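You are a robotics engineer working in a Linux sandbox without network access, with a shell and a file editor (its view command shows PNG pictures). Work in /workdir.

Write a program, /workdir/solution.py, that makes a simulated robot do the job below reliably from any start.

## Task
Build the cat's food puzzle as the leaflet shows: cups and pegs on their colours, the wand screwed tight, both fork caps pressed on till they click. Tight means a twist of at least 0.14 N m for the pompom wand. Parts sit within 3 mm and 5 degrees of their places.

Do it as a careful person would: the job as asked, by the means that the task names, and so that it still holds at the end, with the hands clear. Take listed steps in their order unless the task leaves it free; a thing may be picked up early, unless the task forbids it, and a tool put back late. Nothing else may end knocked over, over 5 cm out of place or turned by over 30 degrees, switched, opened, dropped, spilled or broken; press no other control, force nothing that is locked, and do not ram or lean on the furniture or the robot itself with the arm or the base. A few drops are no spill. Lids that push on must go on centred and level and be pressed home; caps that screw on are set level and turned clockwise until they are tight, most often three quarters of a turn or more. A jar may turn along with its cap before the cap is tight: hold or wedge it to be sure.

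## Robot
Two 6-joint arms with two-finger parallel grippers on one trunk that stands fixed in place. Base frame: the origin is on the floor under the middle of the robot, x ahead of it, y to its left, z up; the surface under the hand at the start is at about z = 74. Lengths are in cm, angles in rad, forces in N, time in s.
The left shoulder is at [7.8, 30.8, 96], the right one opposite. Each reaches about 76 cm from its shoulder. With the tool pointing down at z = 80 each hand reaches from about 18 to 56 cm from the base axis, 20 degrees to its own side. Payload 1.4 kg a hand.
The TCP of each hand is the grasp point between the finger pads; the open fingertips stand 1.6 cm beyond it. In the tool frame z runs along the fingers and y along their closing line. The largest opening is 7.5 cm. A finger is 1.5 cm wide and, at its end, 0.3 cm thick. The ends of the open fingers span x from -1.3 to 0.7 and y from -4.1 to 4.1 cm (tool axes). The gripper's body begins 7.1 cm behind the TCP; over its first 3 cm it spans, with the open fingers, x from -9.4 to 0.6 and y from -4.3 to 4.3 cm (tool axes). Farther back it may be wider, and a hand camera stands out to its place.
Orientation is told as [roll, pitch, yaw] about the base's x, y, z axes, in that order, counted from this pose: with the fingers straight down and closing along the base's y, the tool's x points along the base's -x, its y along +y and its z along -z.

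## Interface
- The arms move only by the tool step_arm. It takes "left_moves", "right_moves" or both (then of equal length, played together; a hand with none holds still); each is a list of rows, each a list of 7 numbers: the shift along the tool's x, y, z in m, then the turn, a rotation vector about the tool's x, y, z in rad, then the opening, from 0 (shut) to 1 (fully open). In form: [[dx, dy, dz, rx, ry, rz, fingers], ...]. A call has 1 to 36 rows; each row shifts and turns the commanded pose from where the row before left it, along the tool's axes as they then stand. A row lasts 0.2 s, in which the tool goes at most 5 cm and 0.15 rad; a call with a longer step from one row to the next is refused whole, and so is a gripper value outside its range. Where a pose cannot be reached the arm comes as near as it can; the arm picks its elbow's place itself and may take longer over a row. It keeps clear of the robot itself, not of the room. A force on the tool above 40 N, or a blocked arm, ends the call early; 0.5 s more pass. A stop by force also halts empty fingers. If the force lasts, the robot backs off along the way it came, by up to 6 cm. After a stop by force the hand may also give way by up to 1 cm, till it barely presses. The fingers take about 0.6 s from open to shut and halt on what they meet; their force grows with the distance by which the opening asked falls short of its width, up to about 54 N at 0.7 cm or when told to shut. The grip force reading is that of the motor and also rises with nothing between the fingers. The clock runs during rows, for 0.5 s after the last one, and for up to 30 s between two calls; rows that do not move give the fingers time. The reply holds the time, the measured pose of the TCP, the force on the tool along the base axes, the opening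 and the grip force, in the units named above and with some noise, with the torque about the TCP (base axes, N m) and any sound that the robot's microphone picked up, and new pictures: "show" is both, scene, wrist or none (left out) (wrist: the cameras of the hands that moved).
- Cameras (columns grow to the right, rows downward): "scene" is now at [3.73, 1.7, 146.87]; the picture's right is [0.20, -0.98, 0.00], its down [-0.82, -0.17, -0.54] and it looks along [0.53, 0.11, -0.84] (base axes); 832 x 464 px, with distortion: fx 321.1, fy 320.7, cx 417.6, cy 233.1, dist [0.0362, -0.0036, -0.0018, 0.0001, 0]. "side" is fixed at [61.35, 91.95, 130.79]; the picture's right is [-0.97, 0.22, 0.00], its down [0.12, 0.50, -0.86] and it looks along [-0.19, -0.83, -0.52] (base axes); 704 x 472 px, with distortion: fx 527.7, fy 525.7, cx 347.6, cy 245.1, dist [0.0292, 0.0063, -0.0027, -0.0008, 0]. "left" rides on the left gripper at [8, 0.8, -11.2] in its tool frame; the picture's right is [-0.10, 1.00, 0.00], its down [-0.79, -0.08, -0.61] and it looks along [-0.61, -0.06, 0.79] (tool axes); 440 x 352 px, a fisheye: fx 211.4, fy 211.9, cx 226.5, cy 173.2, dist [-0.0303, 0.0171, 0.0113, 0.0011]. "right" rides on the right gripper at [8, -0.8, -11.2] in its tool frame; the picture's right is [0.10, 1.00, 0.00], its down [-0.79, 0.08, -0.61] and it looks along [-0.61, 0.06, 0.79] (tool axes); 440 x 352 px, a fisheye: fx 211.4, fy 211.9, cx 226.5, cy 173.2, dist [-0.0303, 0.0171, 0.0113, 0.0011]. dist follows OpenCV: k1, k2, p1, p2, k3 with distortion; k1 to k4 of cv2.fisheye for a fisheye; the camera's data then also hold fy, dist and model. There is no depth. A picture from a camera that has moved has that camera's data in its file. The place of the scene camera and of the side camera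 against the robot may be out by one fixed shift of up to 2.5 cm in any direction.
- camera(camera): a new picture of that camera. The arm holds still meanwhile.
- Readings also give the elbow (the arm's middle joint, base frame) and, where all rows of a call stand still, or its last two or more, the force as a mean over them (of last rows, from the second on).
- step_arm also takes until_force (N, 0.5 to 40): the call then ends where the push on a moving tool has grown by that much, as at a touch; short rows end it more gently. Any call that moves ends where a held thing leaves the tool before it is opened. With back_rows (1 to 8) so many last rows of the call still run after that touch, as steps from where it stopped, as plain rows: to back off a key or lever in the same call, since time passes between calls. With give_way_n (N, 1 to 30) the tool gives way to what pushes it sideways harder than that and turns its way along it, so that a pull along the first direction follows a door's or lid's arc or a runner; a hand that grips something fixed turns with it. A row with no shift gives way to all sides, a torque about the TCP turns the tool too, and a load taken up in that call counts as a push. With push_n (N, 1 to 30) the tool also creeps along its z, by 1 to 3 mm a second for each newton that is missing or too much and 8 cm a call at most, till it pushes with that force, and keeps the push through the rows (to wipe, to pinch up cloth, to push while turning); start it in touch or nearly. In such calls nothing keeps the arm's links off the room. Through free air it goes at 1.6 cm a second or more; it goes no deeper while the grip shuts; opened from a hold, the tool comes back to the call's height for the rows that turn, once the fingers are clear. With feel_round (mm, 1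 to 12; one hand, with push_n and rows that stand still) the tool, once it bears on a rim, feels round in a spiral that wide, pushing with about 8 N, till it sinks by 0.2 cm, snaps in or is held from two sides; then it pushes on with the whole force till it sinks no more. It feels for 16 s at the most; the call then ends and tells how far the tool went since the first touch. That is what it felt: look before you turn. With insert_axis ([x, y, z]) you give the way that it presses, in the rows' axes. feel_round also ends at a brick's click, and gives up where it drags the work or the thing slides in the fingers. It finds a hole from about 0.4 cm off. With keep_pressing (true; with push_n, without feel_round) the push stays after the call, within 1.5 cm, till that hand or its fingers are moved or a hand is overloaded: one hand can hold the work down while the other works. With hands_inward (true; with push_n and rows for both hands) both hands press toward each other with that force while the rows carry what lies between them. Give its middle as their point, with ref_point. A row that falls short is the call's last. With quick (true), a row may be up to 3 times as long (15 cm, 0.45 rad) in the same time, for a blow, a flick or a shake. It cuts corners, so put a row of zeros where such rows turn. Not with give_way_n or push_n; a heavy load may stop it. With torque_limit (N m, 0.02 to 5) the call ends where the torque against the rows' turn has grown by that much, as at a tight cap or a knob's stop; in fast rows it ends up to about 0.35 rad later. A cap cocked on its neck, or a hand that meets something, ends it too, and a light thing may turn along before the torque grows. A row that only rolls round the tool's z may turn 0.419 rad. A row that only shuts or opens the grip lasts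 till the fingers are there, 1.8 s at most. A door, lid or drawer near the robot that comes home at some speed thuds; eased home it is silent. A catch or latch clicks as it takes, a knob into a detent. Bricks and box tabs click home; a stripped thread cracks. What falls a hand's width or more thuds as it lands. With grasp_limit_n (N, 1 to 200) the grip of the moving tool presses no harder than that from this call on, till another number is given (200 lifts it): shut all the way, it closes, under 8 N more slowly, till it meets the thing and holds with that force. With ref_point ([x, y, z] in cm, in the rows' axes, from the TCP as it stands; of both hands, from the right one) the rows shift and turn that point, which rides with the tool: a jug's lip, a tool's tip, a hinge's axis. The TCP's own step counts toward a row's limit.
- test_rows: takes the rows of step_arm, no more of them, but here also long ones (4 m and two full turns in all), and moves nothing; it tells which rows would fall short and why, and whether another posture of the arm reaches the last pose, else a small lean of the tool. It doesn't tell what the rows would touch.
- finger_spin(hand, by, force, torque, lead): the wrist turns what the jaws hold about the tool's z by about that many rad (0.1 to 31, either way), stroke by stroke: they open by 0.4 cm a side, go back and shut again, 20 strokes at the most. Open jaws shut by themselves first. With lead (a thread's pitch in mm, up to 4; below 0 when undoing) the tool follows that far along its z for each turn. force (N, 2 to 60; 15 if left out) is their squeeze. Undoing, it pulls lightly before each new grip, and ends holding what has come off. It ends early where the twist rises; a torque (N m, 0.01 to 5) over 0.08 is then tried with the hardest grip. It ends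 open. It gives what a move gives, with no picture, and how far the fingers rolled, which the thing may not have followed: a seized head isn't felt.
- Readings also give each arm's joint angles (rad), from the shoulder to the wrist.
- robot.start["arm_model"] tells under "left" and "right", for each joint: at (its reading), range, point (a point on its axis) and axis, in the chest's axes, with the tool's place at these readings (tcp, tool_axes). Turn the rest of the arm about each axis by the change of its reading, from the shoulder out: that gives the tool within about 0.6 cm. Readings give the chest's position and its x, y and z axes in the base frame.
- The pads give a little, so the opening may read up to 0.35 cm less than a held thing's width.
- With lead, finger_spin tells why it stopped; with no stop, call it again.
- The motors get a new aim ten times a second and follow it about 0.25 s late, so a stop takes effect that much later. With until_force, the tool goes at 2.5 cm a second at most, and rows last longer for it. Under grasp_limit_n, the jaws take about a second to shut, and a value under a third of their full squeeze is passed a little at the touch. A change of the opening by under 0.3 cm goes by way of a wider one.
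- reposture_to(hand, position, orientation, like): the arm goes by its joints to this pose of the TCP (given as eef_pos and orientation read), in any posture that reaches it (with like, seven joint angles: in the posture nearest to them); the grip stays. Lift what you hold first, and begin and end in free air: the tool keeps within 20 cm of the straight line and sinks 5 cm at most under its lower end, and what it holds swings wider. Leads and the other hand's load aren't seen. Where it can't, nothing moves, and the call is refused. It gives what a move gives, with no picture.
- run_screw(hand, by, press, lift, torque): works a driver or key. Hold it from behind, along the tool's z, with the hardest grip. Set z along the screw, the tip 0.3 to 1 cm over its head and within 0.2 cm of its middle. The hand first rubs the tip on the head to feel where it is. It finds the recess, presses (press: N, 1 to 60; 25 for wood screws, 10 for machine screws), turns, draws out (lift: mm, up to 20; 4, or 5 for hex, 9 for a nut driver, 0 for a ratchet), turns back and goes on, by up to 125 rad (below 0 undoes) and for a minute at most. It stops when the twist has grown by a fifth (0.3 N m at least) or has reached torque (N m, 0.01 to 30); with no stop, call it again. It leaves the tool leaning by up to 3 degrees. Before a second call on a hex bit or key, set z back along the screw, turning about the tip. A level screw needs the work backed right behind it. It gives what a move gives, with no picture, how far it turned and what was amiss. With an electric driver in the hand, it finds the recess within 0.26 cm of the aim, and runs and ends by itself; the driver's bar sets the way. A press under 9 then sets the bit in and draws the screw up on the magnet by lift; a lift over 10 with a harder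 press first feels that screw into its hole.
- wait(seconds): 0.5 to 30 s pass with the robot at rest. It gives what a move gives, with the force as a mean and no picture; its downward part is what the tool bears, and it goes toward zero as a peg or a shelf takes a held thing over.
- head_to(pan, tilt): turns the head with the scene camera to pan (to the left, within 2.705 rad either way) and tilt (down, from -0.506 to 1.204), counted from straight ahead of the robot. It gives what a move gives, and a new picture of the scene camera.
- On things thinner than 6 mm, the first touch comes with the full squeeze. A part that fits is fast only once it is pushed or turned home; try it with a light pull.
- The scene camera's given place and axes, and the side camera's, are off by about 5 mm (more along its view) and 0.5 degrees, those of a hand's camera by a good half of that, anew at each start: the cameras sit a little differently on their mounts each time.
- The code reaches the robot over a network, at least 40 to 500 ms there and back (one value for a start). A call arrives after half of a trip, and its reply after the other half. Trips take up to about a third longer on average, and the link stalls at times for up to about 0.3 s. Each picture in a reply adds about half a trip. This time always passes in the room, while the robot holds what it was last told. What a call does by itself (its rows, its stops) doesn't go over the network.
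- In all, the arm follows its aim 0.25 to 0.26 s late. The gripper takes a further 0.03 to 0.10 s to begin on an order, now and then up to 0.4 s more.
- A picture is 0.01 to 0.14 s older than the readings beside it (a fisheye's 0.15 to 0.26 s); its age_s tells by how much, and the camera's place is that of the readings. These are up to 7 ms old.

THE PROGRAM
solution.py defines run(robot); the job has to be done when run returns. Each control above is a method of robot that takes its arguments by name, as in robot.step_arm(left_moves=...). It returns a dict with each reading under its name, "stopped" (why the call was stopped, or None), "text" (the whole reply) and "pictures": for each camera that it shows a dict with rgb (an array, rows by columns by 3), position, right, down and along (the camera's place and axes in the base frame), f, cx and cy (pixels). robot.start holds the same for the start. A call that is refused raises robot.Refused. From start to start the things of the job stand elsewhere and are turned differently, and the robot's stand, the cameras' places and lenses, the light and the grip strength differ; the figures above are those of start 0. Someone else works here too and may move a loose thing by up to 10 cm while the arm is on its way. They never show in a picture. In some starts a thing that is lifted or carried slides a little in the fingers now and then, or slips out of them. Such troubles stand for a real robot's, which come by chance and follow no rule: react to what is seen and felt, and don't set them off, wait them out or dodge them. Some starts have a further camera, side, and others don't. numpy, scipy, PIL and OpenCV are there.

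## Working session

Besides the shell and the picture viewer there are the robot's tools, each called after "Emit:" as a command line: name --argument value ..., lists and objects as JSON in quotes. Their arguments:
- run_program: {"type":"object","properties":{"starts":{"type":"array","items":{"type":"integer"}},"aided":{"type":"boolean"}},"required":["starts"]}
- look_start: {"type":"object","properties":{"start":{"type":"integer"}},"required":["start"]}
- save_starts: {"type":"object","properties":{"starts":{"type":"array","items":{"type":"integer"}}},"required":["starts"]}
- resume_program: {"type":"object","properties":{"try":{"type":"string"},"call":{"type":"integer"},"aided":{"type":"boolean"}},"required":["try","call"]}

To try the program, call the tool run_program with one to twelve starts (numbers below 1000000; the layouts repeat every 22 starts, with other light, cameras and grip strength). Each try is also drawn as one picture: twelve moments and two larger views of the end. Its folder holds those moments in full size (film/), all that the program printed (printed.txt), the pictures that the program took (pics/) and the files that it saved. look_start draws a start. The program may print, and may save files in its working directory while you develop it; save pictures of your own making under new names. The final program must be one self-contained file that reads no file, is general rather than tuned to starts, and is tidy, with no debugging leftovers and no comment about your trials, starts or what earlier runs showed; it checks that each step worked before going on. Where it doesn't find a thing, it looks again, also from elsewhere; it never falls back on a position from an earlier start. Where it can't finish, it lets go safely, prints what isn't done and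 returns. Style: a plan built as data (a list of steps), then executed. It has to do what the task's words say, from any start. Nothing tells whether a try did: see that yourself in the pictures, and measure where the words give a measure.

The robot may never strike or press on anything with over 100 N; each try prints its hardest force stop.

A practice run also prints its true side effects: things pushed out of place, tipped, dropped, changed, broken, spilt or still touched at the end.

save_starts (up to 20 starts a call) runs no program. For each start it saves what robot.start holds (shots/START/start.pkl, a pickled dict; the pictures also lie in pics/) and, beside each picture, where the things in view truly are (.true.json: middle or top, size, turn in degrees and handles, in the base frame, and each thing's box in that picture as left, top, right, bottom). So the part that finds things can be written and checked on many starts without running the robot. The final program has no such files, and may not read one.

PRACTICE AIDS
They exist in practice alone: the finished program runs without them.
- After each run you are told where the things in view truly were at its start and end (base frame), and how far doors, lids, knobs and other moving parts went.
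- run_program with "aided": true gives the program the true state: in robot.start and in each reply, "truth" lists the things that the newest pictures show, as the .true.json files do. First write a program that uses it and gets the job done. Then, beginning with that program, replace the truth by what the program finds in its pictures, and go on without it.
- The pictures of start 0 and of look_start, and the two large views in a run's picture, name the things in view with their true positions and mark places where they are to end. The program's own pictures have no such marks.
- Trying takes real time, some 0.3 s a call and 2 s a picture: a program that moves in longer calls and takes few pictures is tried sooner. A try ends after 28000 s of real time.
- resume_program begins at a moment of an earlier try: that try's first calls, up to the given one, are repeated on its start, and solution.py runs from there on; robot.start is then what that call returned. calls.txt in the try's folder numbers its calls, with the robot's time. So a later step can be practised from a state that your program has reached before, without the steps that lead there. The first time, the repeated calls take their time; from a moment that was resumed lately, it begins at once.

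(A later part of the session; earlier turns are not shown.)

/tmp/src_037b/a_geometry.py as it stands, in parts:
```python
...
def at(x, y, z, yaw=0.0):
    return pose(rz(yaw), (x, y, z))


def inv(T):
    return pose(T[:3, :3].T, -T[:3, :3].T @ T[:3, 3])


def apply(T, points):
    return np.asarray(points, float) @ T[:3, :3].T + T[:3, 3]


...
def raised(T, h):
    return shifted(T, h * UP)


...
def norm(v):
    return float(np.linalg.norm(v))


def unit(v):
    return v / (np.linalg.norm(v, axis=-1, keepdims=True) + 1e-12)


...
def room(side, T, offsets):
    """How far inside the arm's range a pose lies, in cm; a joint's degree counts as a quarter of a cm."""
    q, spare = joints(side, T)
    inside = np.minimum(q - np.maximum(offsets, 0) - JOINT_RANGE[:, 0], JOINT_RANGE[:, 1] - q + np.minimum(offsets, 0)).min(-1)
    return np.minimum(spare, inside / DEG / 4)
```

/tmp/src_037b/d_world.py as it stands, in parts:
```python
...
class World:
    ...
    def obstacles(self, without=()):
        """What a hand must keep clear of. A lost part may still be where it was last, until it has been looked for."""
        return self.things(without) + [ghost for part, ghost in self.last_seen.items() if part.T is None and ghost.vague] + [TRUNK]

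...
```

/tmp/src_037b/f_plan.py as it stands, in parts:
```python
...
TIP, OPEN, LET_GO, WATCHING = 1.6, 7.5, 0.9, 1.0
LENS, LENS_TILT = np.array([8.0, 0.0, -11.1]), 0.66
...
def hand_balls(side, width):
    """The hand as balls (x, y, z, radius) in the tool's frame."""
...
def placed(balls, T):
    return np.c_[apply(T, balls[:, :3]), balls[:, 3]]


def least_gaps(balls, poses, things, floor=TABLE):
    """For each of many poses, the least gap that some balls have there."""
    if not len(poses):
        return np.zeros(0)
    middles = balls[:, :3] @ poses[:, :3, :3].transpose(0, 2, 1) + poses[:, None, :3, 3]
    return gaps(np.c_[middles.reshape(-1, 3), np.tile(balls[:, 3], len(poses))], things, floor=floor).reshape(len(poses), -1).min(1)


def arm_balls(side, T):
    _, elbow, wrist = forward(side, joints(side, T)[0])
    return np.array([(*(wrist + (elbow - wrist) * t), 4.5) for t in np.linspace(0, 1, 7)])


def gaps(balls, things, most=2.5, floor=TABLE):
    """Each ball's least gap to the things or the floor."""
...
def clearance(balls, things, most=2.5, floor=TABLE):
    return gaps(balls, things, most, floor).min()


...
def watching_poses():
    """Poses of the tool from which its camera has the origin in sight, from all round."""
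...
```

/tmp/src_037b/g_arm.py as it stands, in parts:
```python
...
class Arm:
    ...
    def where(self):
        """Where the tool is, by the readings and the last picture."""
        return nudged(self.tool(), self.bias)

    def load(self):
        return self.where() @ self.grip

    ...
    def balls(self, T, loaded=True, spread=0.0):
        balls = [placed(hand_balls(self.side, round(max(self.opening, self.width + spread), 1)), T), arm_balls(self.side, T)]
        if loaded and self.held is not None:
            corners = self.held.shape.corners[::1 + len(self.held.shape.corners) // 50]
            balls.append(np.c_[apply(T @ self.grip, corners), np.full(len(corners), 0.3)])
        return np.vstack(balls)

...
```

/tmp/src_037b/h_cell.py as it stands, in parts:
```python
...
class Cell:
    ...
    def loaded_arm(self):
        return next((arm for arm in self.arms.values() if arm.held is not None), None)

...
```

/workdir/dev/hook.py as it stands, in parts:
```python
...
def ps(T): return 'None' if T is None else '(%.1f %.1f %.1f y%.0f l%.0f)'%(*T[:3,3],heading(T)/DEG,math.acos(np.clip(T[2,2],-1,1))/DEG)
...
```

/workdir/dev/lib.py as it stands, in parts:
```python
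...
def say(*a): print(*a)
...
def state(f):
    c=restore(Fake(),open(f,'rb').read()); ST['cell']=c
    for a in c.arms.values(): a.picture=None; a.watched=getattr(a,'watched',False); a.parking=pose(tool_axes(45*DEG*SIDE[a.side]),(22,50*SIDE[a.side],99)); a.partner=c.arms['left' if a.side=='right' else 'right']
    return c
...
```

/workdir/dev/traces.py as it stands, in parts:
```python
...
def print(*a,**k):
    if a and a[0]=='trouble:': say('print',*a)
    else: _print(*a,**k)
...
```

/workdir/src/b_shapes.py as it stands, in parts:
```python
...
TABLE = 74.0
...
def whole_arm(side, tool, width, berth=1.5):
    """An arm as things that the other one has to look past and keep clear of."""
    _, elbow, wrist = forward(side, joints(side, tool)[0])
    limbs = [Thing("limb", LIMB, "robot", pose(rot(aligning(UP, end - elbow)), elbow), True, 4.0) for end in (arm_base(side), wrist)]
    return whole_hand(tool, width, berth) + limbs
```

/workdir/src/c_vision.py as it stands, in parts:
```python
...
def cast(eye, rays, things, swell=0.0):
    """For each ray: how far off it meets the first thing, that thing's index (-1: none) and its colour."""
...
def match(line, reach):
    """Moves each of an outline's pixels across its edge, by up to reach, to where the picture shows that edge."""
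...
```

```bash
cd /workdir && python3 dev/ins.py 037 | cut -c1-260
```

```text
## wand 12 first-try 10
66:44 t37 w2.6 |s6N|s5Y*; 69:78 t37 w2.6 |s4Y*; 70:62 t30 w2.6 |s7N|s5Y*; 77:76 t37 w2.6 |s4Y*; 79:31 t30 w2.6 |s4Y*; 81:29 t37 w2.6 |s4Y*; 82:55 t30 w2.6 |s4Y*; 83:26 t30 w2.6 |s6Y*; 84:25 t50 w2.6 |s5Y*; 85:47 t30 w2.7 |s4Y*; 86:65 t60 w2.6 |s6Y*; 87:51 t37 
## fork 28 first-try 14
66:163 t37 w3.5 |s1Y*; 66:210 t10 w3.5 |s3Y*; 69:173 t55 w0.9 |s2Y*; 69:219 t37 w3.5 |s9r5Y*; 70:152 t37 w3.5 |; 70:160 t32 w3.5 |s1Y*; 70:190 t10 w3.5 |; 70:198 t8 w3.5 |s11r7Y*; 77:205 t55 w3.5 |s3Y*; 77:232 t60 w0.9 |s2N|s16r-3Y*; 79:101 t0 w3.5 |s11r6Y*; 7
## drum 11 first-try 11
66:253 t17 w4.9 -s-2Y*; 69:256 t49 w4.9 |s-0Y*; 70:233 t40 w4.8 |s-1Y*; 77:282 t30 w4.3 -s11Y*; 79:162 t30 w4.9 |s-1Y*; 81:164 t46 w4.3 |s-2Y*; 82:202 t15 w4.9 |s-1Y*; 83:159 t17 w4.3 |s-2Y*; 84:209 t31 w4.9 |s-1Y*; 85:223 t15 w4.9 |s-1Y*; 86:267 t48 w4.9 |s-1
## cap 27 first-try 18
66:276 t10 w4.1 h-*; 66:303 t37 w4.1 h|*; 69:283 t10 w4.1 h-h-h-h-!on; 69:390 t0 w4.1 h-*; 69:434 t38 w4.1 h|*; 70:267 t20 w4.1 h|*; 70:323 t30 w4.1 h!fingers; 70:385 t37 w1.5 h-*; 70:403 t30 w4.1 h|*; 77:330 t56 w4.1 h|*; 77:373 t30 w4.1 h|h|*; 79:193 t44 w4.
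## short peg 31 first-try 13
66:329 t50 w1.5 |; 66:333 t47 w1.5 |s-0Y*; 66:368 t54 w1.4 |s2Y*; 69:467 t50 w1.4 |s-0Y*; 69:934 t50 w1.4 |s11r6Y*; 70:428 t50 w1.5 !fingers; 70:485 t44 w1.4 |!fingers; 70:504 t20 w1.4 |; 70:510 t27 w1.4 |s1Y*; 77:417 t37 w1.5 |s10r7Y*; 79:292 t0 w1.5 -; 79:29
## tall peg 42 first-try 29
66:400 t44 w1.4 |s10r7Y*; 66:428 t44 w1.4 |s-0Y*; 66:456 t37 w1.5 |s0Y*; 69:496 t50 w1.4 |s9r5Y*; 69:527 t44 w1.5 |s2Y*; 69:551 t44 w1.4 |s2Y*; 70:541 t30 w1.5 |s0Y*; 70:566 t44 w1.5 |s1Y*; 70:593 t50 w1.5 |s1Y*; 77:454 t50 w1.4 |s2Y*; 77:484 t44 w1.4 |s8r3Y*;
## fence 45 first-try 31
66:483 t44 w0.5 |s-0Y*; 66:506 t10 w0.5 |s0Y*; 66:534 t10 w0.5 |s0Y*; 69:611 t44 w0.5 |s2Y*; 69:639 t20 w0.5 |s3Y*; 69:665 t20 w0.5 |s12r7Y*; 70:624 t44 w0.5 |s-0Y*; 70:648 t20 w0.5 |s2Y*; 70:673 t30 w0.5 !fingers; 70:687 t44 w0.5 |s1Y*; 77:544 t44 w0.5 |s1Y*;
## cup 45 first-try 26
66:560 t30 w4.0 |s8r7Y*; 66:589 t0 w4.0 |s1Y*; 66:615 t0 w4.0 |s9r6Y*; 69:691 t0 w4.1 |s0Y*; 69:716 t55 w4.1 |s1Y*; 69:741 t0 w4.1 |s0Y*; 70:714 t0 w4.0 -s14r14-s15r14-s10f1Y*; 70:775 t0 w4.0 |; 70:783 t0 w4.0 |s1Y*; 70:819 t0 w4.1 |s6Y*; 77:621 t20 w4.1 |s3Y*
## lid 35 first-try 24
66:649 t0 w1.4 |s0Y*; 66:674 t0 w1.4 |s1Y*; 66:699 t10 w1.4 |s0Y*; 69:767 t0 w1.3 |s1Y*; 69:795 t0 w1.4 !fingers; 69:808 t10 w1.3 |s0Y*; 69:831 t20 w1.4 |s3r-0Y*; 70:845 t0 w1.4 -s2Y*; 70:869 t10 w1.4 |s1Y*; 70:894 t20 w1.4 |s0Y*; 77:713 t10 w1.4 |s3r-0Y*; 77:
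```

```bash
cd /workdir && for s in 70 77 82 83 84 87; do echo "== $s"; grep -a -E '!!!!|print trouble|END|next_carry.*none|TimeoutError' runs/037_start$s/say.txt | cut -c1-130; tail -2 runs/037_start$s/printed.txt | cut -c1-200; done
```

```text
== 70
 325  832s   recover !!!! Trouble: the cap slipped out of the fingers
 325  832s    print trouble: the cap slipped out of the fingers
 333  903s   recover !!!! Trouble: the cap is not where it was
 333  903s    print trouble: the cap is not where it was
 355  994s   recover !!!! Trouble: the other hand did not get hold of the cap
 355  994s    print trouble: the other hand did not get hold of the cap
 430 1227s   recover !!!! Trouble: the short peg slipped out of the fingers
 430 1227s    print trouble: the short peg slipped out of the fingers
 490 1527s   recover !!!! Trouble: the short peg slipped out of the fingers
 490 1527s    print trouble: the short peg slipped out of the fingers
 611 1839s   = next_carry none
 611 1839s   recover !!!! Trouble: no way to get at a part for the pegs
 611 1839s    print trouble: no way to get at a part for the pegs
 615 1860s   = next_carry none
 615 1860s   recover !!!! Trouble: no way to get at a part for the pegs
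 615 1860s    print trouble: no way to get at a part for the pegs
 675 1984s   recover !!!! Trouble: the fence slipped out of the fingers
 675 1984s    print trouble: the fence slipped out of the fingers
 927 2664s  recover !!!! Trouble: not every part is in its place
 927 2664s   print trouble: not every part is in its place
 929 2674s   = next_carry none
 929 2674s   recover !!!! Trouble: no way to get at a part for the pegs
 929 2674s    print trouble: no way to get at a part for the pegs
 930 2680s   = next_carry none
 930 2680s   recover !!!! Trouble: no way to get at a part for the pegs
 930 2680s    print trouble: no way to get at a part for the pegs
 949 2813s  recover !!!! Trouble: not every part is in its place
 949 2813s   print trouble: not every part is in its place
 951 2825s  END cpu 679 wall 3733
not done: pegs
== 77
 441 1092s   recover !!!! Trouble: the short peg is not where it was
 441 1092s    print trouble: the short peg is not where it was
 533 1354s   = next_carry none
 533 1354s   recover !!!! Trouble: no way to get at a part for the pegs
 533 1354s    print trouble: no way to get at a part for the pegs
 536 1389s   = next_carry none
 536 1389s   recover !!!! Trouble: no way to get at a part for the pegs
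 536 1389s    print trouble: no way to get at a part for the pegs
 790 1955s  recover !!!! Trouble: not every part is in its place
 790 1955s   print trouble: not every part is in its place
 792 1973s   = next_carry none
 792 1973s   recover !!!! Trouble: no way to get at a part for the pegs
 792 1973s    print trouble: no way to get at a part for the pegs
 793 1991s   = next_carry none
 793 1991s   recover !!!! Trouble: no way to get at a part for the pegs
 793 1991s    print trouble: no way to get at a part for the pegs
 806 2084s  recover !!!! Trouble: not every part is in its place
 806 2084s   print trouble: not every part is in its place
 808 2096s  END cpu 542 wall 2984
not done: pegs
== 82
 194  578s   recover !!!! Changed: the drum lies a little otherwise
 194  578s    print trouble: the drum lies a little otherwise
 289  784s   = next_carry none
 289  784s   recover !!!! Trouble: no way to get at a part for the caps
 289  784s    print trouble: no way to get at a part for the caps
 292  798s   = next_carry none
 292  798s   recover !!!! Trouble: no way to get at a part for the caps
 292  798s    print trouble: no way to get at a part for the caps
 327  902s   recover !!!! Trouble: the short peg is not where it was
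 327  902s    print trouble: the short peg is not where it was
 333  952s   recover !!!! Trouble: the short peg is not where it was
 333  952s    print trouble: the short peg is not where it was
 589 1606s   recover !!!! Trouble: the cup slipped out of the fingers
 589 1606s    print trouble: the cup slipped out of the fingers
 634 1770s   recover !!!! Trouble: the arm was stopped on its way
 634 1770s    print trouble: the arm was stopped on its way
 700 1962s   recover !!!! Trouble: the arm was stopped on its way
 700 1962s    print trouble: the arm was stopped on its way
 704 1975s   recover !!!! Changed: the cup lies a little otherwise
 704 1975s    print trouble: the cup lies a little otherwise
 761 2122s   recover !!!! Changed: the lid lies a little otherwise
 761 2122s    print trouble: the lid lies a little otherwise
 786 2188s   recover !!!! Changed: the lid lies a little otherwise
 786 2188s    print trouble: the lid lies a little otherwise
 819 2299s  recover !!!! Trouble: not every part is in its place
 819 2299s   print trouble: not every part is in its place
 822 2318s   = next_carry none
 822 2318s   recover !!!! Trouble: no way to get at a part for the caps
 822 2318s    print trouble: no way to get at a part for the caps
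 823 2322s   = next_carry none
 823 2322s   recover !!!! Trouble: no way to get at a part for the caps
 823 2322s    print trouble: no way to get at a part for the caps
    if ST['tr']>MAXT: raise TimeoutError('too many troubles')
TimeoutError: too many troubles
 832 2381s  END cpu 521 wall 3277
TimeoutError: too many troubles

== 83
 339  836s   = next_carry none
 339  836s   recover !!!! Trouble: no way to get at a part for the pegs
 339  836s    print trouble: no way to get at a part for the pegs
 342  853s   = next_carry none
 342  853s   recover !!!! Trouble: no way to get at a part for the pegs
 342  853s    print trouble: no way to get at a part for the pegs
 533 1283s   recover !!!! Trouble: the cup does not go into its place
 533 1283s    print trouble: the cup does not go into its place
 690 1637s  recover !!!! Trouble: not every part is in its place
 690 1637s   print trouble: not every part is in its place
 692 1653s   = next_carry none
 692 1653s   recover !!!! Trouble: no way to get at a part for the pegs
 692 1653s    print trouble: no way to get at a part for the pegs
 693 1659s   = next_carry none
 693 1659s   recover !!!! Trouble: no way to get at a part for the pegs
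 693 1659s    print trouble: no way to get at a part for the pegs
 703 1724s  recover !!!! Trouble: not every part is in its place
 703 1724s   print trouble: not every part is in its place
 705 1740s  END cpu 348 wall 2562
not done: pegs
== 84
 153  421s   recover !!!! Trouble: the fork slipped out of the fingers
 153  421s    print trouble: the fork slipped out of the fingers
 262  720s   recover !!!! Changed: the cap lies elsewhere
 262  720s    print trouble: the cap lies elsewhere
 300  815s   recover !!!! Trouble: the short peg slipped out of the fingers
 300  815s    print trouble: the short peg slipped out of the fingers
 316  888s   recover !!!! Trouble: the short peg slipped out of the fingers
 316  888s    print trouble: the short peg slipped out of the fingers
 349  999s   recover !!!! Changed: the short peg lies a little otherwise
 349  999s    print trouble: the short peg lies a little otherwise
 351 1010s   recover !!!! Trouble: the short peg is not where it was
 351 1010s    print trouble: the short peg is not where it was
 473 1349s   recover !!!! Trouble: the tall peg is not where it was
 473 1349s    print trouble: the tall peg is not where it was
 496 1431s   recover !!!! Trouble: the tall peg can't be brought over its place
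 496 1431s    print trouble: the tall peg can't be brought over its place
 692 1954s   recover !!!! Trouble: the cup can't be brought over its place
 692 1954s    print trouble: the cup can't be brought over its place
 724 2071s   recover !!!! Trouble: the cup can't be brought over its place
 724 2071s    print trouble: the cup can't be brought over its place
 730 2093s   recover !!!! Changed: the cup slid in the fingers
 730 2093s    print trouble: the cup slid in the fingers
 735 2107s   recover !!!! Trouble: the cup can't be brought over its place
 735 2107s    print trouble: the cup can't be brought over its place
 739 2114s   recover !!!! Trouble: the cup slipped out of the fingers
 739 2114s    print trouble: the cup slipped out of the fingers
 800 2303s   recover !!!! Trouble: the cup slipped out of the fingers
 800 2303s    print trouble: the cup slipped out of the fingers
 882 2529s   = next_carry none
    if ST['tr']>MAXT: raise TimeoutError('too many troubles')
TimeoutError: too many troubles
 882 2529s  END cpu 502 wall 3211
TimeoutError: too many troubles

== 87
 217  603s   recover !!!! Trouble: the fork slipped out of the fingers
 217  603s    print trouble: the fork slipped out of the fingers
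 231  685s   = next_carry none
 231  685s   recover !!!! Trouble: no way to get at a part for the forks
 231  685s    print trouble: no way to get at a part for the forks
 233  704s   = next_carry none
 233  704s   recover !!!! Trouble: no way to get at a part for the forks
 233  704s    print trouble: no way to get at a part for the forks
 259  773s   recover !!!! Changed: the short peg lies a little otherwise
 259  773s    print trouble: the short peg lies a little otherwise
 595 1485s   recover !!!! Changed: the lid lies elsewhere
 595 1485s    print trouble: the lid lies elsewhere
 657 1657s  recover !!!! Trouble: not every part is in its place
 657 1657s   print trouble: not every part is in its place
 659 1674s   = next_carry none
 659 1674s   recover !!!! Trouble: no way to get at a part for the forks
 659 1674s    print trouble: no way to get at a part for the forks
 660 1681s   = next_carry none
 660 1681s   recover !!!! Trouble: no way to get at a part for the forks
 660 1681s    print trouble: no way to get at a part for the forks
 668 1732s  recover !!!! Trouble: not every part is in its place
 668 1732s   print trouble: not every part is in its place
 670 1749s  END cpu 344 wall 2501
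not done: forks, drum, caps
```

```bash
cd /workdir && W=200 ./lf 037_start70 700 776 | head -70
```

```text
 700 dn [-0.2 -0.1 -0.1]d [0.7 -0.2 0.6]mm lag [-0.95 0.03 -1.36] F [1.2 0.0 0.0] Tq [0.0 0.02 -0.02] w 0.51 52.7 
 700 = sink_straight [-0.2 -0.1 -0.1]d [0.7 -0.2 0.6]mm F0
 701 bear [0.1 0.5 0.0]d [-0.1 -0.6 -3.7]mm lag [-6.27 -7.17 -10.99] F [-1.8 -1.8 6.5] Tq [0.24 -0.03 0.01] w 0.51 53.0 
 701 = sits_home True [0.1 0.5 0.0]d [-0.1 -0.6 -3.7]mm
 701 let_go 
 705 = look l good 134 bias [0.0 0.0 -0.0]d [-0.4 0.1 0.0]mm
 705 = look r good 184 bias [-0.0 -0.1 -0.2]d [1.1 -1.5 0.2]mm
 705 = still_there True 0.73 off [0.7 0.5 0.1]d [-0.1 0.6 -0.2]mm
 705 carry_out ======== cups
 705 = next_carry red cup at (29.0 21.5 74.0 y5 l0) left g2 t0 w4.1 -> board(-12.2 -6.6 1.2 y0 l0) 
 705 pick cup
 707 = look l good 105 bias [0.0 0.0 0.1]d [0.0 1.1 -0.1]mm
 707 = spot 0.73 moved [0.0 0.0 0.0]d [-3.1 5.2 -1.2]mm
 710 = reach_in miss [0.1 0.1 -0.2]d [-0.0 0.5 -0.4]mm
 711 = look l good 90 bias [0.1 0.0 0.4]d [0.3 1.7 -0.5]mm
 713 mv lag [-0.38 -0.75 -0.14] F [0.3 0.2 1.5] Tq [-0.01 0.0 0.0] w 4.05 25.5 
 714 picked lag [-0.17 -1.04 0.72] F [0.7 0.2 -1.1] Tq [0.0 -0.02 -0.01] w 4.05 25.7 
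 714 press_in tilt 0 view 0.43 -0.44 room 9.9 gap 0.4
 715 = ask_to_watch NONE
 716 = look l good 109 bias [0.2 0.1 0.1]d [-0.0 1.3 -0.9]mm
 716 = look_at_load 25/41 moved [-0.3 0.1 0.2]d [-0.9 -0.4 0.2]mm
 720 = look l good 103 bias [0.1 0.0 0.2]d [0.4 1.5 -1.3]mm
 720 = look_at_load 28/44 moved [2.3 1.7 0.1]d [-1.9 1.4 -0.5]mm
 725 = hover [0.4 0.4 0.1]d [-1.1 1.3 15.2]mm
 726 dn [0.0 0.1 -0.1]d [-1.1 1.1 14.2]mm lag [5.16 -8.69 -1.82] F [-2.7 2.7 7.1] Tq [0.1 -0.05 0.05] w 4.04 24.5 
 727 dn [0.1 0.2 -0.1]d [-1.6 1.0 13.7]mm lag [5.98 -9.21 -4.01] F [-2.0 1.5 10.1] Tq [0.09 -0.12 0.01] w 4.04 25.2 
 727 = sink_straight [0.1 0.2 -0.1]d [-1.6 1.0 13.7]mm F10
 728 bear [0.2 0.1 -0.5]d [-0.2 0.8 14.2]mm lag [5.38 -9.31 -2.77] F [-2.0 1.7 6.1] Tq [0.05 -0.08 0.0] w 4.03 24.2 
 729 bear [-0.4 0.4 -0.1]d [-0.7 -0.6 14.0]mm lag [6.1 -8.78 -2.09] F [-1.6 1.9 6.3] Tq [0.09 -0.1 0.02] w 4.03 24.2 
 730 bear [0.2 0.1 -0.6]d [1.7 -0.3 14.7]mm lag [5.8 -10.21 -2.91] F [-1.0 1.2 5.2] Tq [-0.03 0.0 0.01] w 4.03 25.2 
 731 bear [-0.7 -0.6 -0.1]d [2.0 -0.4 14.7]mm lag [2.44 -6.83 -2.28] F [0.8 -0.8 8.5] Tq [0.13 -0.14 0.01] w 4.03 24.6 
 732 bear [0.4 -0.4 -0.6]d [3.6 -0.8 14.6]mm lag [3.78 -9.67 -2.15] F [-0.9 0.4 7.7] Tq [-0.06 0.01 -0.07] w 4.03 24.9 
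 733 bear [-1.1 -1.7 -0.2]d [1.4 -1.3 14.5]mm lag [0. -3.28 -2.19] F [0.2 -0.5 7.9] Tq [0.12 -0.07 0.0] w 4.03 24.7 
 733 = rub_in [-1.1 -1.7 -0.2]d [1.4 -1.3 14.5]mm F8
 736 = ask_to_watch NONE
 737 = look l good 118 bias [0.1 0.1 0.1]d [-0.4 1.0 -1.0]mm
 737 = look_at_load 28/40 moved [-2.0 -1.9 -0.2]d [3.4 -1.6 0.8]mm
 739 = look l good 99 bias [0.1 0.0 0.1]d [0.3 0.8 -0.9]mm
 739 = look_at_load 23/41 moved [1.3 1.3 0.0]d [-1.3 0.5 0.5]mm
 740 = hover [0.2 0.4 0.1]d [-0.2 -0.5 16.2]mm
 741 dn [0.1 0.3 0.1]d [-0.8 -0.4 15.7]mm lag [-0.09 -1.17 -2.64] F [2.3 -2.0 8.9] Tq [-0.08 -0.15 -0.01] w 4.03 24.6 
 742 dn [0.1 0.2 0.3]d [-0.1 1.1 15.2]mm lag [-0.72 -2.35 -4.87] F [0.6 -0.7 12.8] Tq [-0.04 -0.22 -0.01] w 4.03 24.9 
 742 = sink_straight [0.1 0.2 0.3]d [-0.1 1.1 15.2]mm F13
 743 bear [0.4 0.1 -0.2]d [-0.6 1.6 15.3]mm lag [-0.54 -2.93 -2.71] F [-0.3 -0.7 8.9] Tq [0.03 -0.22 -0.01] w 4.03 24.0 
 744 bear [0.2 0.6 0.1]d [-1.8 0.6 15.7]mm lag [0.94 -3.33 -3.05] F [-1.9 1.2 5.3] Tq [0.03 -0.09 -0.03] w 4.03 24.3 
 745 bear [1.1 0.7 -0.0]d [0.1 0.7 15.7]mm lag [1.59 -5.37 -2.67] F [0.2 -0.7 6.9] Tq [-0.1 -0.09 -0.01] w 4.03 23.9 
 746 bear [-0.3 0.8 0.1]d [-2.0 -0.6 15.1]mm lag [1.23 -2.41 -2.1 ] F [-0.3 -0.2 3.7] Tq [-0.03 -0.03 -0.01] w 4.03 24.8 
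 747 bear [1.5 1.5 -0.1]d [0.1 0.6 15.3]mm lag [3.62 -7.28 -2.94] F [-0.1 -0.2 9.1] Tq [-0.15 -0.01 0.0] w 4.03 24.5 
 748 bear [0.2 0.8 0.4]d [-1.9 0.8 14.5]mm lag [1.14 -3.01 -1.77] F [0.4 -1.2 7.8] Tq [-0.05 -0.16 -0.01] w 4.03 23.7 
 748 = rub_in [0.2 0.8 0.4]d [-1.9 0.8 14.5]mm F8
 751 = ask_to_watch NONE
 752 = look l good 114 bias [0.1 0.1 0.1]d [0.2 1.2 -1.0]mm
 752 = look_at_load 27/39 moved [-1.6 -1.5 0.2]d [1.7 -1.4 0.2]mm
 755 = look l good 118 bias [0.8 -0.4 0.2]d [2.1 1.9 -4.4]mm
 755 = look_at_load 17/39 moved [1.9 2.4 -0.4]d [-2.6 0.8 -0.2]mm
 759 = hover [0.2 0.1 0.2]d [-0.1 -0.2 15.6]mm
 760 dn [0.2 0.1 0.2]d [-0.2 0.2 14.3]mm lag [-0.6 -0.5 0.05] F [0.8 0.0 0.2] Tq [0.0 -0.01 0.0] w 4.03 24.0 
 761 dn [0.2 0.0 -0.0]d [-0.7 0.0 11.4]mm lag [0.05 -0.54 0.21] F [1.6 -1.7 2.3] Tq [0.0 0.0 -0.03] w 4.03 23.8 
 762 dn [0.2 0.2 0.1]d [-1.1 0.4 10.5]mm lag [0.62 -1. -1.58] F [-0.7 1.1 5.2] Tq [-0.08 -0.04 -0.01] w 4.03 24.3 
 762 = sink_straight [0.2 0.2 0.1]d [-1.1 0.4 10.5]mm F5
 763 ~ step_arm the left tool went since the first touch: [-0.14 0.13 -1.01] stopped in row 3 (left hand): it sank and bears again or is held from two sides; the commanded pose is now the measured one
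 763 = feel_in [0.2 0.6 0.2]d [-2.2 2.1 1.0]mm F8
 764 bear [-0.3 0.1 0.1]d [-2.2 0.9 -0.4]mm lag [-1.02 1.62 -4.04] F [1.9 -2.3 9.4] Tq [0.04 0.04 0.01] w 4.03 24.3 
 764 = sits_home True [-0.3 0.1 0.1]d [-2.2 0.9 -0.4]mm
 764 let_go 
 767 = look l good 129 bias [0.1 0.1 0.1]d [-0.1 0.8 -1.0]mm
 767 = still_there True 0.59 off [3.0 2.9 1.4]d [1.2 -3.7 -4.5]mm
 767 = next_carry yellow cup at (24.5 30.3 74.0 y-0 l0) left g2 t0 w4.1 -> board(-6.2 -6.6 1.2 y0 l0) 
 767 pick cup
 770 = look l good 14 bias [0.1 0.0 0.1]d [-0.1 0.9 -0.3]mm
```

```bash
cd /workdir && python3 dev/ins.py 037 cup | cut -c1-2600; cat dev/lib.py; cat dev/ov.py
```

```text
## cup 45 first-try 26
66:560 t30 w4.0 |s8r7Y*; 66:589 t0 w4.0 |s1Y*; 66:615 t0 w4.0 |s9r6Y*; 69:691 t0 w4.1 |s0Y*; 69:716 t55 w4.1 |s1Y*; 69:741 t0 w4.1 |s0Y*; 70:714 t0 w4.0 -s14r14-s15r14-s10f1Y*; 70:775 t0 w4.0 |; 70:783 t0 w4.0 |s1Y*; 70:819 t0 w4.1 |s6Y*; 77:621 t20 w4.1 |s3Y*; 77:653 t0 w4.1 |s1Y*; 77:683 t30 w4.0 |s6Y*; 79:609 t30 w4.1 |s2Y*; 79:638 t0 w4.0 !fingers; 79:655 t15 w4.1 |s11r10|s8r4Y*; 79:705 t0 w4.1 |s11r7Y*; 81:641 t30 w4.1 |s-1Y*; 81:666 t20 w4.1 |s2Y*; 81:693 t10 w4.1 |s7Y*; 82:532 t0 w4.0 -*; 82:554 t0 w4.0 -s14r14-s13r8-!fingers; 82:602 t0 w4.0 |; 82:606 t3 w4.0 |s1N!way; 82:654 t10 w4.0 |s1Y*; 82:680 t0 w4.0 |s-1Y*; 82:712 t37 w4.1 |s6Y*; 83:439 t0 w4.1 -s4Y*; 83:458 t0 w4.0 -s12r12-s13r10-s14f13-s14r10-s12r11!place; 83:553 t10 w4.0 |s1Y*; 83:580 t0 w4.1 |s1Y*; 84:680 t55 w4.1 |!place; 84:712 t55 w4.0 |; 84:717 t56 w4.0 |!place; 84:771 t44 w4.0 |s11r3Y*; 84:827 t44 w4.1 |s3Y*; 85:577 t0 w4.0 -s10r6Y*; 85:605 t0 w4.0 |s8r5Y*; 85:631 t44 w4.0 |s-0Y*; 86:605 t0 w4.1 |s2Y*; 86:635 t44 w4.0 |s1Y*; 86:666 t0 w4.0 -s6Y*; 87:480 t0 w4.0 |s9r10|s2Y*; 87:527 t20 w4.1 |s2Y*; 87:550 t0 w4.0 |s2Y*
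import os,sys; os.environ["OMP_NUM_THREADS"]=os.environ["OPENBLAS_NUM_THREADS"]="1"; sys.path.insert(0,"/workdir")
import glob,json
exec(''.join(open(f).read() for f in sorted(glob.glob('/workdir/src/[a-j]_*.py'))))
exec(open('/workdir/dev/hook.py').read())
def say(*a): print(*a)
class Fake:
    start=None; Refused=KeyError
def state(f):
    c=restore(Fake(),open(f,'rb').read()); ST['cell']=c
    for a in c.arms.values(): a.picture=None; a.watched=getattr(a,'watched',False); a.parking=pose(tool_axes(45*DEG*SIDE[a.side]),(22,50*SIDE[a.side],99)); a.partner=c.arms['left' if a.side=='right' else 'right']
    return c
def views(f):
    out=[]
    for d in pickle.load(open(f[:-4]+'.views','rb')):
        v=View.__new__(View); v.__dict__=d; v.image=v.rgb.astype(np.float32); v.tones=tone(cv2.GaussianBlur(v.image,(0,0),0.9)).astype(np.float32)
        v.hands=[Thing('robot',ROBOT[i],'robot',T,True) for T,i in v.hands]; out.append(v)
    return out
def picture(f):
    j=json.load(open(f[:-4]+'.json')); j['rgb']=cv2.imread(f)[...,::-1].copy(); return View(j)
def tile(ims,cols,f='/workdir/v/a.png'):
    h=max(i.shape[0] for i in ims); w=max(i.shape[1] for i in ims)
    ims=[cv2.copyMakeBorder(i,0,h-i.shape[0],0,w-i.shape[1],0) for i in ims]
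    while len(ims)%cols: ims.append(ims[0]*0)
    cv2.imwrite(f,np.vstack([np.hstack(ims[i:i+cols]) for i in range(0,len(ims),cols)])[...,::-1])
import sys,glob,cv2,numpy as np
# ov.py cols scale run:start:from[-to][:pattern] ...
ims=[]
for x in sys.argv[3:]:
    r,s,n,*p=x.split(':'); a,b=(n.split('-')+[n])[:2]
    for f in sorted(glob.glob(f'/workdir/runs/0{r}_start{s}/o/*{p[0] if p else ""}*.jpg')):
        if int(a)<=int(f.split('/')[-1][:4])<=int(b) and ('head' not in f or p):
            im=cv2.imread(f); k=float(sys.argv[2])*(540/im.shape[0] if 'head' not in f else 1); ims.append(cv2.resize(im,None,fx=k,fy=k,interpolation=cv2.INTER_AREA))
cols=int(sys.argv[1]); print(len(ims))
h=max(i.shape[0] for i in ims); w=max(i.shape[1] for i in ims)
ims=[cv2.copyMakeBorder(i,0,h-i.shape[0],0,w-i.shape[1],0) for i in ims]
while len(ims)%cols: ims.append(ims[0]*0)
cv2.imwrite('/workdir/v/a.png',np.vstack([np.hstack(ims[i:i+cols]) for i in range(0,len(ims),cols)]))
```

```bash
cd /workdir && cat > /tmp/a.py <<'E'
exec(open('/workdir/dev/lib.py').read())
for f in ['runs/037_start70/lk/0720.pkl','runs/037_start83/lk/0464.pkl','runs/037_start82/lk/0559.pkl']:
    fs=sorted(glob.glob(f[:-8]+'*.pkl')); f=min(fs,key=lambda g:abs(int(g[-8:-4])-int(f[-8:-4]))); print(f)
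    c=state(f); a=c.loaded_arm(); w=c.world
    T=a.where(); print(a.side,ps(T),'board',ps(w.board.T), 'q',a.q.round(2))
    T=raised(T,w.board.T[2,3]+1.2-a.load()[2,3])
    B=a.balls(T,False)
    for t in a.obstacles():
        g=gaps(B,[t],3,0); 
        if g.min()<1.5: print('  ',t.kind,t.colour,'%.2f'%g.min(),apply(inv(T),B[g.argmin(),:3]).round(1), ps(t.T))
E
python3 /tmp/a.py; ls runs/037_start70/pics | sed -n '1,400p' | tr '\n' ' ' | cut -c1-300; grep -n "^ *7[12][0-9]" runs/037_start70/calls.txt | cut -c1-140 | head -14
```

```text
runs/037_start70/lk/0720.pkl
left (27.9 -1.4 80.0 y128 l180) board (41.1 2.3 74.0 y-12 l0) q [0.98 0.75 1.51 0.9  1.58 0.06]
   board wood 0.41 [-0.6 -2.2  1.5] (41.1 2.3 74.0 y-12 l0)
runs/037_start83/lk/0462.pkl
left (48.0 17.8 79.7 y124 l179) board (42.2 10.6 74.0 y-176 l0) q [ 0.33  0.94  1.18  1.02  1.54 -0.57]
   board wood 0.12 [-0.6 -2.2  1.5] (42.2 10.6 74.0 y-176 l0)
   drum purple 0.52 [-8.9 -4.5 -5.8] (50.6 6.2 81.2 y4 l21)
   cup red 0.66 [-2.1  2.5 -0.5] (53.8 18.1 75.2 y94 l0)
runs/037_start82/lk/0558.pkl
left (31.2 1.6 79.9 y126 l179) board (44.4 5.3 74.0 y-13 l0) q [ 0.86  0.72  1.55  0.77  1.55 -0.08]
   board wood 0.45 [ 0.6 -2.2  1.5] (44.4 5.3 74.0 y-13 l0)
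000_left.json 000_left.png 000_right.json 000_right.png 000_scene.json 000_scene.png 000_side.json 000_side.png 006_scene.json 006_scene.png 007_left.json 007_left.png 009_left.json 009_left.png 010_left.json 010_left.png 012_left.json 012_left.png 015_left.json 015_left.png 020_right.json 020_right
710:710 2098.3 s step_arm
711:711 2099.4 s step_arm
712:712 2100.7 s step_arm
713:713 2102.1 s step_arm
714:714 2103.8 s step_arm
715:715 2109.4 s step_arm
716:716 2111.5 s step_arm
717:717 2113.8 s step_arm
718:718 2114.7 s step_arm
719:719 2115.5 s step_arm
720:720 2116.6 s step_arm
721:721 2118.1 s step_arm
722:722 2119.0 s step_arm
723:723 2119.9 s step_arm
```

```bash
cd /workdir && python3 dev/ov.py 4 0.6 37:70:716-740:load 37:83:458-475:load
```

```text
7
```

View /workdir/v/a.png

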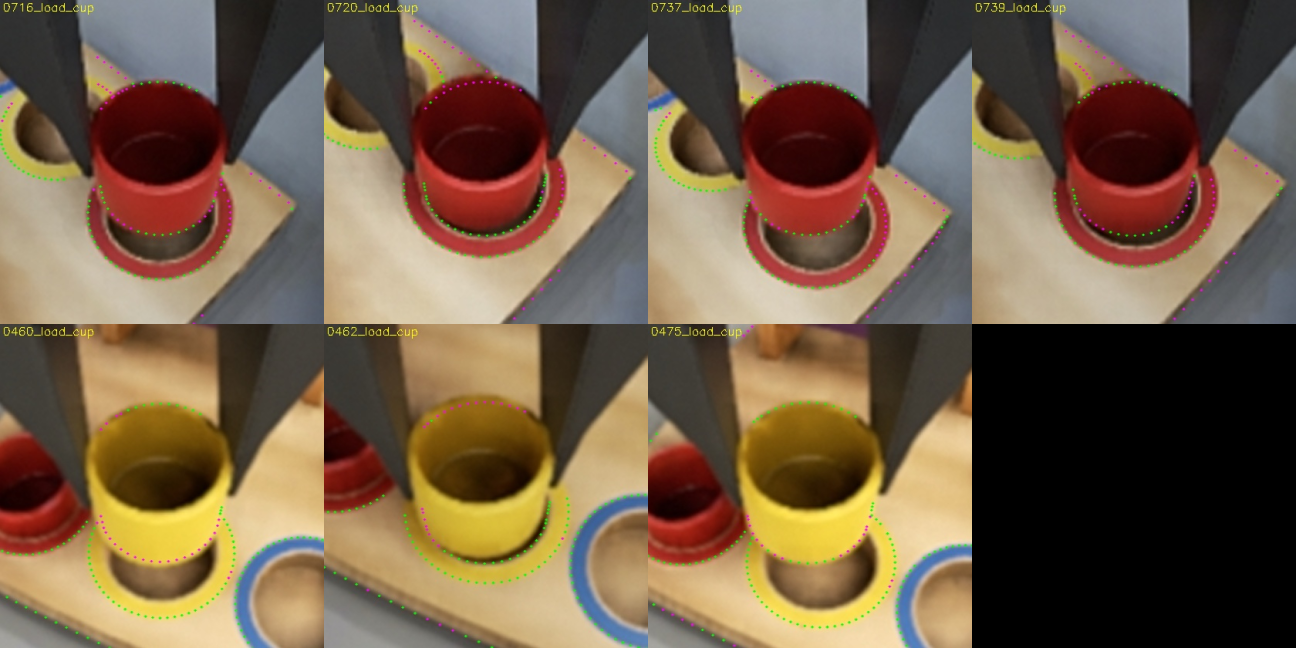

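```bash
cd /workdir && ls runs/037_start70/pics | grep -E "^7[0-6].*png" | tr '\n' ' '; ls runs/037_start70/film | head -20 | tr '\n' ' '; cat src/b_shapes.py | sed -n 95,223p
```

```text
700_right.png 706_left.png 707_right.png 709_left.png 710_right.png 720_right.png 721_left.png 722_right.png 727_right.png 735_scene.png 736_right.png 737_right.png 738_right.png 741_right.png 746_left.png 747_right.png 749_left.png 750_right.png 760_right.png 761_left.png 763_left.png 767_left.png 00_0s.png 01_99s.png 02_197s.png 03_423s.png 04_668s.png 05_1027s.png 06_1236s.png 07_1625s.png 08_1867s.png 09_2465s.png 10_2680s.png 11_2825s.png     def __init__(self, solids, patches=()):
        self.solids, self.patches, self.top = solids, patches, solids[0].corners[:, 2].max()
        self.markings = np.reshape([row for p in patches if p[2] for row in border(p[0], self.top, *p[1:])], (-1, 15))
        self.paint = np.zeros((640, 640, 3), np.uint8) if patches else None
        for corners, colour, _ in patches:
            cv2.fillConvexPoly(self.paint, np.int32(np.round(20 * corners + 320)), COLOURS[colour])
        self.corners = np.concatenate([s.corners for s in solids])
        self.middle = (self.corners.min(0) + self.corners.max(0)) / 2
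        self.radius = np.linalg.norm(self.corners - self.middle, axis=1).max()

    def edges(self, eye, creases=False):
        parts = [np.c_[np.hstack(rim), np.zeros((len(rim[0]), 3))] for rim in (s.silhouette(eye, creases) for s in self.solids)]
        m = self.markings[self.markings[:, 2] < eye[2]]
        rows = np.concatenate(parts + [np.c_[m[:, :9], tone(m[:, 9:12]) - tone(m[:, 12:])]])
        return rows[:, :3], rows[:, 3:6], rows[:, 6:9], rows[:, 9:]

    def painted(self, points, colours):
        """The colours of points on the thing, with the patches laid over."""
        x, y = np.int32(np.clip(np.round(20 * points[:, :2] + 320), 0, 639)).T
        paint = self.paint[y, x]
        return np.where((paint.any(1) & (abs(points[:, 2] - self.top) < 0.01))[:, None], paint, colours)

    def distance(self, points):
        return np.min([s.distance(points) for s in self.solids], 0)


@dataclass(eq=False)
class Thing:
    """Something in the room. A vague thing only hides and hinders: its shape is a rough one.

    A thing with a carrier (the board or the holder) stands at the pose local on it and moves with it.
    A hand gives it a berth of so many cm more than other things."""
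    kind: str
    shape: Shape
    colour: str
    T: np.ndarray = None
    vague: bool = False
    berth: float = 0.0
    carrier: object = None
    local: np.ndarray = None
    fitted: object = None

    @property
    def middle(self):
        return apply(self.T, self.shape.middle)

    def put(self, T, carrier=None):
        self.T, self.carrier, self.local = T, carrier, None if carrier is None else inv(carrier.T) @ T


BOARD_TOP, SUNK, HOLDER_TOP = 2.4, 1.2, 1.6
STUD = (1.6, 0.2)
FORK_SLOTS = [(-13.6, 5.0), (-2.6, 5.0)]
FENCE_SLOTS = [(6.6, -4.8), (10.2, -4.8), (13.8, -4.8)]
PEG_HOLES = {"green": [(7.0, 3.6), (11.4, 3.6)], "orange": [(4.8, 8.0), (9.2, 8.0), (13.6, 8.0)]}
CUP_WELLS = {"red": (-12.2, -6.6), "yellow": (-6.2, -6.6), "blue": (-0.2, -6.6)}
HOLDER_PLACES = {
    "fence": [at(u, -5, 0.4) for u in (-9.5, -5.5, -1.5)],
    "fork": [at(u, -5, 0.4) for u in (3.5, 8.5)],
    "tall peg": [at(u, v, 0.4) for u, v in ((-9.5, 3.5), (-0.3, 3.5), (-7.2, 8), (-4.9, 3.5), (-2.6, 8))],
    "wand": [at(7, 4.4, 0.4)],
}


def board_shape():
    patches = [patch for colour, p in CUP_WELLS.items() for patch in ((disc(*p, 2.8), colour + " ring", "wood"), (disc(*p, 2.15), "edge", None))]
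    patches += [(oblong(*p, 0.51, 1.81), "hole", "wood") for p in FORK_SLOTS] + [(oblong(*p, 0.32, 4.22), "hole", "wood") for p in FENCE_SLOTS]
    for colour, holes in PEG_HOLES.items():
        for p in holes:
            patches += [(disc(*p, 1.2), colour + " ring", "wood"), (disc(*p, 0.46), "hole", "wood")]
    return Shape([box(16, 10.5, (0, BOARD_TOP), spacing=0.5)], patches)


def peg_shape(height):
    return Shape([lathe([(0.37, 0), (0.46, 0.15), (0.46, 1.25)], n=24), lathe([(0.78, 1.25), (0.78, height - 0.26), (0.54, height)])])


def finger_shape(s):
    cuts = [(1.4, -0.42, 0.25), (0.8, -1.0, 0.41), (-0.5, -2.06, 0.56), (-2.5, -3.1, 1.23), (-4.4, -5.8, 2.08)]
    rings = [[(x, s * y, z) for x in (back, 0.6) for y in (0, thick)] for z, back, thick in cuts]
    return Shape([Solid(a + b) for a, b in zip(rings, rings[1:])])


LEVEL_AXIS = pose(ry(math.pi / 2) @ rz(math.pi / 6))
SHAPES = {
    "board": board_shape(),
    "holder": Shape([box(12, 10.5, (0, HOLDER_TOP), spacing=0.4)],
                    [(disc(*T[:2, 3], 0.5), "pit", "dark") for T in HOLDER_PLACES["tall peg"][3:]]),
    "leaflet": Shape([Solid([(x, y, z) for y in (-21, 21) for x, z in ((0, 0), (15, 26), (19, 0))], spacing=0.7)]),
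    "wand": Shape([lathe([(1.32, 0), (1.32, 2.35), (1.17, 2.5)], "black"), lathe([(0.41, 2.5), (0.41, 10.3)], n=24), ball(1.36, 11.5, "pink")]),
    "fork": Shape([box(0.5, 1.8, (0, 5.55))]
                  + [slab([(s * 1.8, 5), (s * 1.8, 7.4), (s * 0.67, 7.4), (s * 0.48, 7), (s * 0.48, 5)], 0.5) for s in (-1, 1)]),
    "drum": Shape([lathe([(2.45, -4.2), (2.45, 4.2)], n=6, T=LEVEL_AXIS), lathe([(0.4, -6.25), (0.4, 6.25)], "steel", 16, LEVEL_AXIS)]),
    "cap": Shape([box(0.78, 2.08, (0, 1.5))]),
    "short peg": peg_shape(4.5),
    "tall peg": peg_shape(6.7),
    "fence": Shape([box(0.3, 4.2, (0, 3.7))]
                   + [slab([(max(y - 1.4, -4.2), 3.7), (min(y + 1.4, 4.2), 3.7), (y, 4.4)], 0.3) for y in (-4.2, -1.4, 1.4, 4.2)]),
    "cup": Shape([lathe([(1.82, 0), (2.02, 0.2), (2.05, 2.92), (1.98, 3.0)], n=48)]),
    "lid": Shape([lathe([(1.56, 0), (1.76, 0.3), (1.76, 0.7)]), lathe([(2.24, 0.7), (2.24, 1.04)], n=48),
                  lathe([(0.7, 1.04), (0.7, 2.2)], n=24), lathe([(0.7, 2.16), (0.9, 2.67), (0.7, 2.91)], n=24)]),
}
FINGERS = {s: finger_shape(s) for s in (-1, 1)}
KNUCKLES = {s: Shape([box((-9.4, 0.7), (0, 3 * s), (-7.1, -4.3), spacing=9)]) for s in (-1, 1)}
PALM = Shape([box((-9.4, 0.7), 4.5, (-9.5, -7), spacing=9), box((-7.3, -1.5), 2.9, (-20, -9), spacing=9)])
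WRIST = Shape([box((0, 10.5), 2.2, (-14.2, -10.4), spacing=9), box((-14, 0), 4, (-24, -15.5), spacing=9)])
LIMB = Shape([lathe([(4.5, -3), (4.5, 28)], n=8)])
TRUNK = Thing("trunk", Shape([box((-20, 16.5), 44, (TABLE, 85.6), spacing=9)]
                             + [lathe([(7.6, 85), (7.6, 102)], n=12, T=at(6, 30 * s, 0)) for s in (-1, 1)]), "robot", np.eye(4), True, 1.2)


def gripper(tool, width, vague=True, berth=0.0):
    """The fingers and the palm, as things that show in the hand's own camera."""
    jaws = [Thing("finger", shapes[s], "robot", tool @ at(0, s * width / 2, 0), vague or shapes is KNUCKLES, berth)
            for shapes in (FINGERS, KNUCKLES) for s in (-1, 1)]
    return jaws + [Thing("palm", PALM, "robot", tool, True, berth)]


def whole_hand(tool, width, berth):
    return gripper(tool, width, berth=berth) + [Thing("wrist", WRIST, "robot", tool, True, 1.7 * berth)]


def whole_arm(side, tool, width, berth=1.5):
    """An arm as things that the other one has to look past and keep clear of."""
    _, elbow, wrist = forward(side, joints(side, tool)[0])
    limbs = [Thing("limb", LIMB, "robot", pose(rot(aligning(UP, end - elbow)), elbow), True, 4.0) for end in (arm_base(side), wrist)]
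    return whole_hand(tool, width, berth) + limbs
```

```bash
cd /workdir && cat > /tmp/a.py <<'E'
exec(open('/workdir/dev/lib.py').read())
import re
for s in (66,69,70,77,79,81,82,83,84,85,86,87):
    L=open('runs/037_start%d/say.txt'%s).read().split('\n'); last=-99
    for l in L:
        m=re.match(r'\s*(\d+) .*ask_to_watch NONE',l)
        if not m: continue
        n=int(m[1])
        if n-last<45: last=n; continue
        last=n
        fs=[f for f in sorted(glob.glob('runs/037_start%d/lk/*.pkl'%s)) if n<int(f[-8:-4])<n+4]
        if not fs: continue
        c=state(fs[0]); a=c.loaded_arm(); w=c.world; wi=a.partner
        P=raised(a.load(),-2.5); corners=a.held.shape.corners
        points = apply(P, corners[np.random.default_rng(0).permutation(len(corners))[:10]])
        tools = [raised(P @ inv(a.grip), lift) for lift in (-1, 5)]
        body=[t for T in tools for t in whole_arm(a.side, T, a.width + LET_GO)]
        middle=np.mean(points,0); poses=at(*middle)@watching_poses(); n0=len(poses)
        poses=poses[wi.room(poses)>1.2]; n1=len(poses)
        hand,things=hand_balls(wi.side,WATCHING),wi.obstacles()+body
        poses = poses[least_gaps(np.r_[hand[::40], hand[-12::2]], poses, things, TABLE + 3) > 1.5]; n2=len(poses)
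        eyes, screens = (poses @ (*LENS, 1))[:, :3], w.things(without=[a.held]) + list(body)
        hidden = np.mean([cast(p, unit(eyes - p), screens, 0.2)[0] < np.linalg.norm(eyes - p, axis=1) for p in points], 0) if n2 else np.zeros(0)
        ok=[i for i in np.flatnonzero(hidden<.7) if clearance(np.r_[placed(hand, poses[i]), arm_balls(wi.side, poses[i])], things) > 1.5]
        print(s,n,a.held.kind,a.side,ps(a.where()),n0,n1,n2,(hidden<.7).sum(),len(ok),'minhid %.1f'%(hidden.min() if n2 else 9))
E
python3 /tmp/a.py
```

```text
66 256 drum left (52.6 14.8 86.6 y98 l164) 6138 199 26 17 0 minhid 0.0
69 205 fork right (30.1 0.0 82.7 y-90 l180) 6138 3409 64 20 0 minhid 0.1
69 285 cap left (49.8 20.3 87.7 y109 l159) 6138 164 37 18 4 minhid 0.4
70 386 cap left (39.9 8.2 87.9 y172 l154) 6138 1457 296 130 62 minhid 0.4
70 715 cup left (27.8 -1.3 82.2 y128 l180) 6138 3376 77 20 0 minhid 0.0
70 851 lid left (27.5 -1.4 84.0 y128 l180) 6138 3354 97 44 4 minhid 0.0
77 188 fork right (27.1 0.2 82.7 y-90 l180) 6138 3403 53 10 0 minhid 0.1
77 286 drum left (58.3 8.9 86.6 y90 l151) 6138 176 7 1 0 minhid 0.2
79 293 short peg right (30.9 3.0 82.6 y-108 l180) 6138 3398 95 24 0 minhid 0.0
81 229 cap right (60.6 -6.9 87.4 y179 l147) 6138 197 34 21 11 minhid 0.4
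81 342 short peg right (39.4 -6.0 82.5 y-56 l180) 6138 2016 120 3 0 minhid 0.2
82 534 cup left (30.3 2.1 82.4 y127 l179) 6138 3246 110 30 0 minhid 0.0
83 195 cap left (56.6 7.3 88.1 y-172 l153) 6138 354 86 67 33 minhid 0.4
83 245 short peg right (35.6 6.3 82.5 y-66 l170) 6138 3350 140 23 0 minhid 0.0
83 440 cup left (53.9 18.3 82.5 y-96 l180) 6138 157 23 23 0 minhid 0.0
84 591 fence right (29.7 0.0 80.4 y-90 l179) 6138 3458 31 11 0 minhid 0.4
85 286 cap left (38.5 2.2 88.1 y177 l159) 6138 2224 314 183 79 minhid 0.1
85 579 cup left (27.3 -8.8 82.3 y165 l180) 6138 3583 104 41 0 minhid 0.0
86 217 fork right (46.5 -19.1 84.4 y-91 l180) 6138 391 60 8 0 minhid 0.1
86 667 cup left (45.7 14.8 82.4 y70 l180) 6138 749 34 11 0 minhid 0.0
87 149 fork right (27.0 -9.1 82.5 y-90 l180) 6138 2816 26 2 0 minhid 0.5
```

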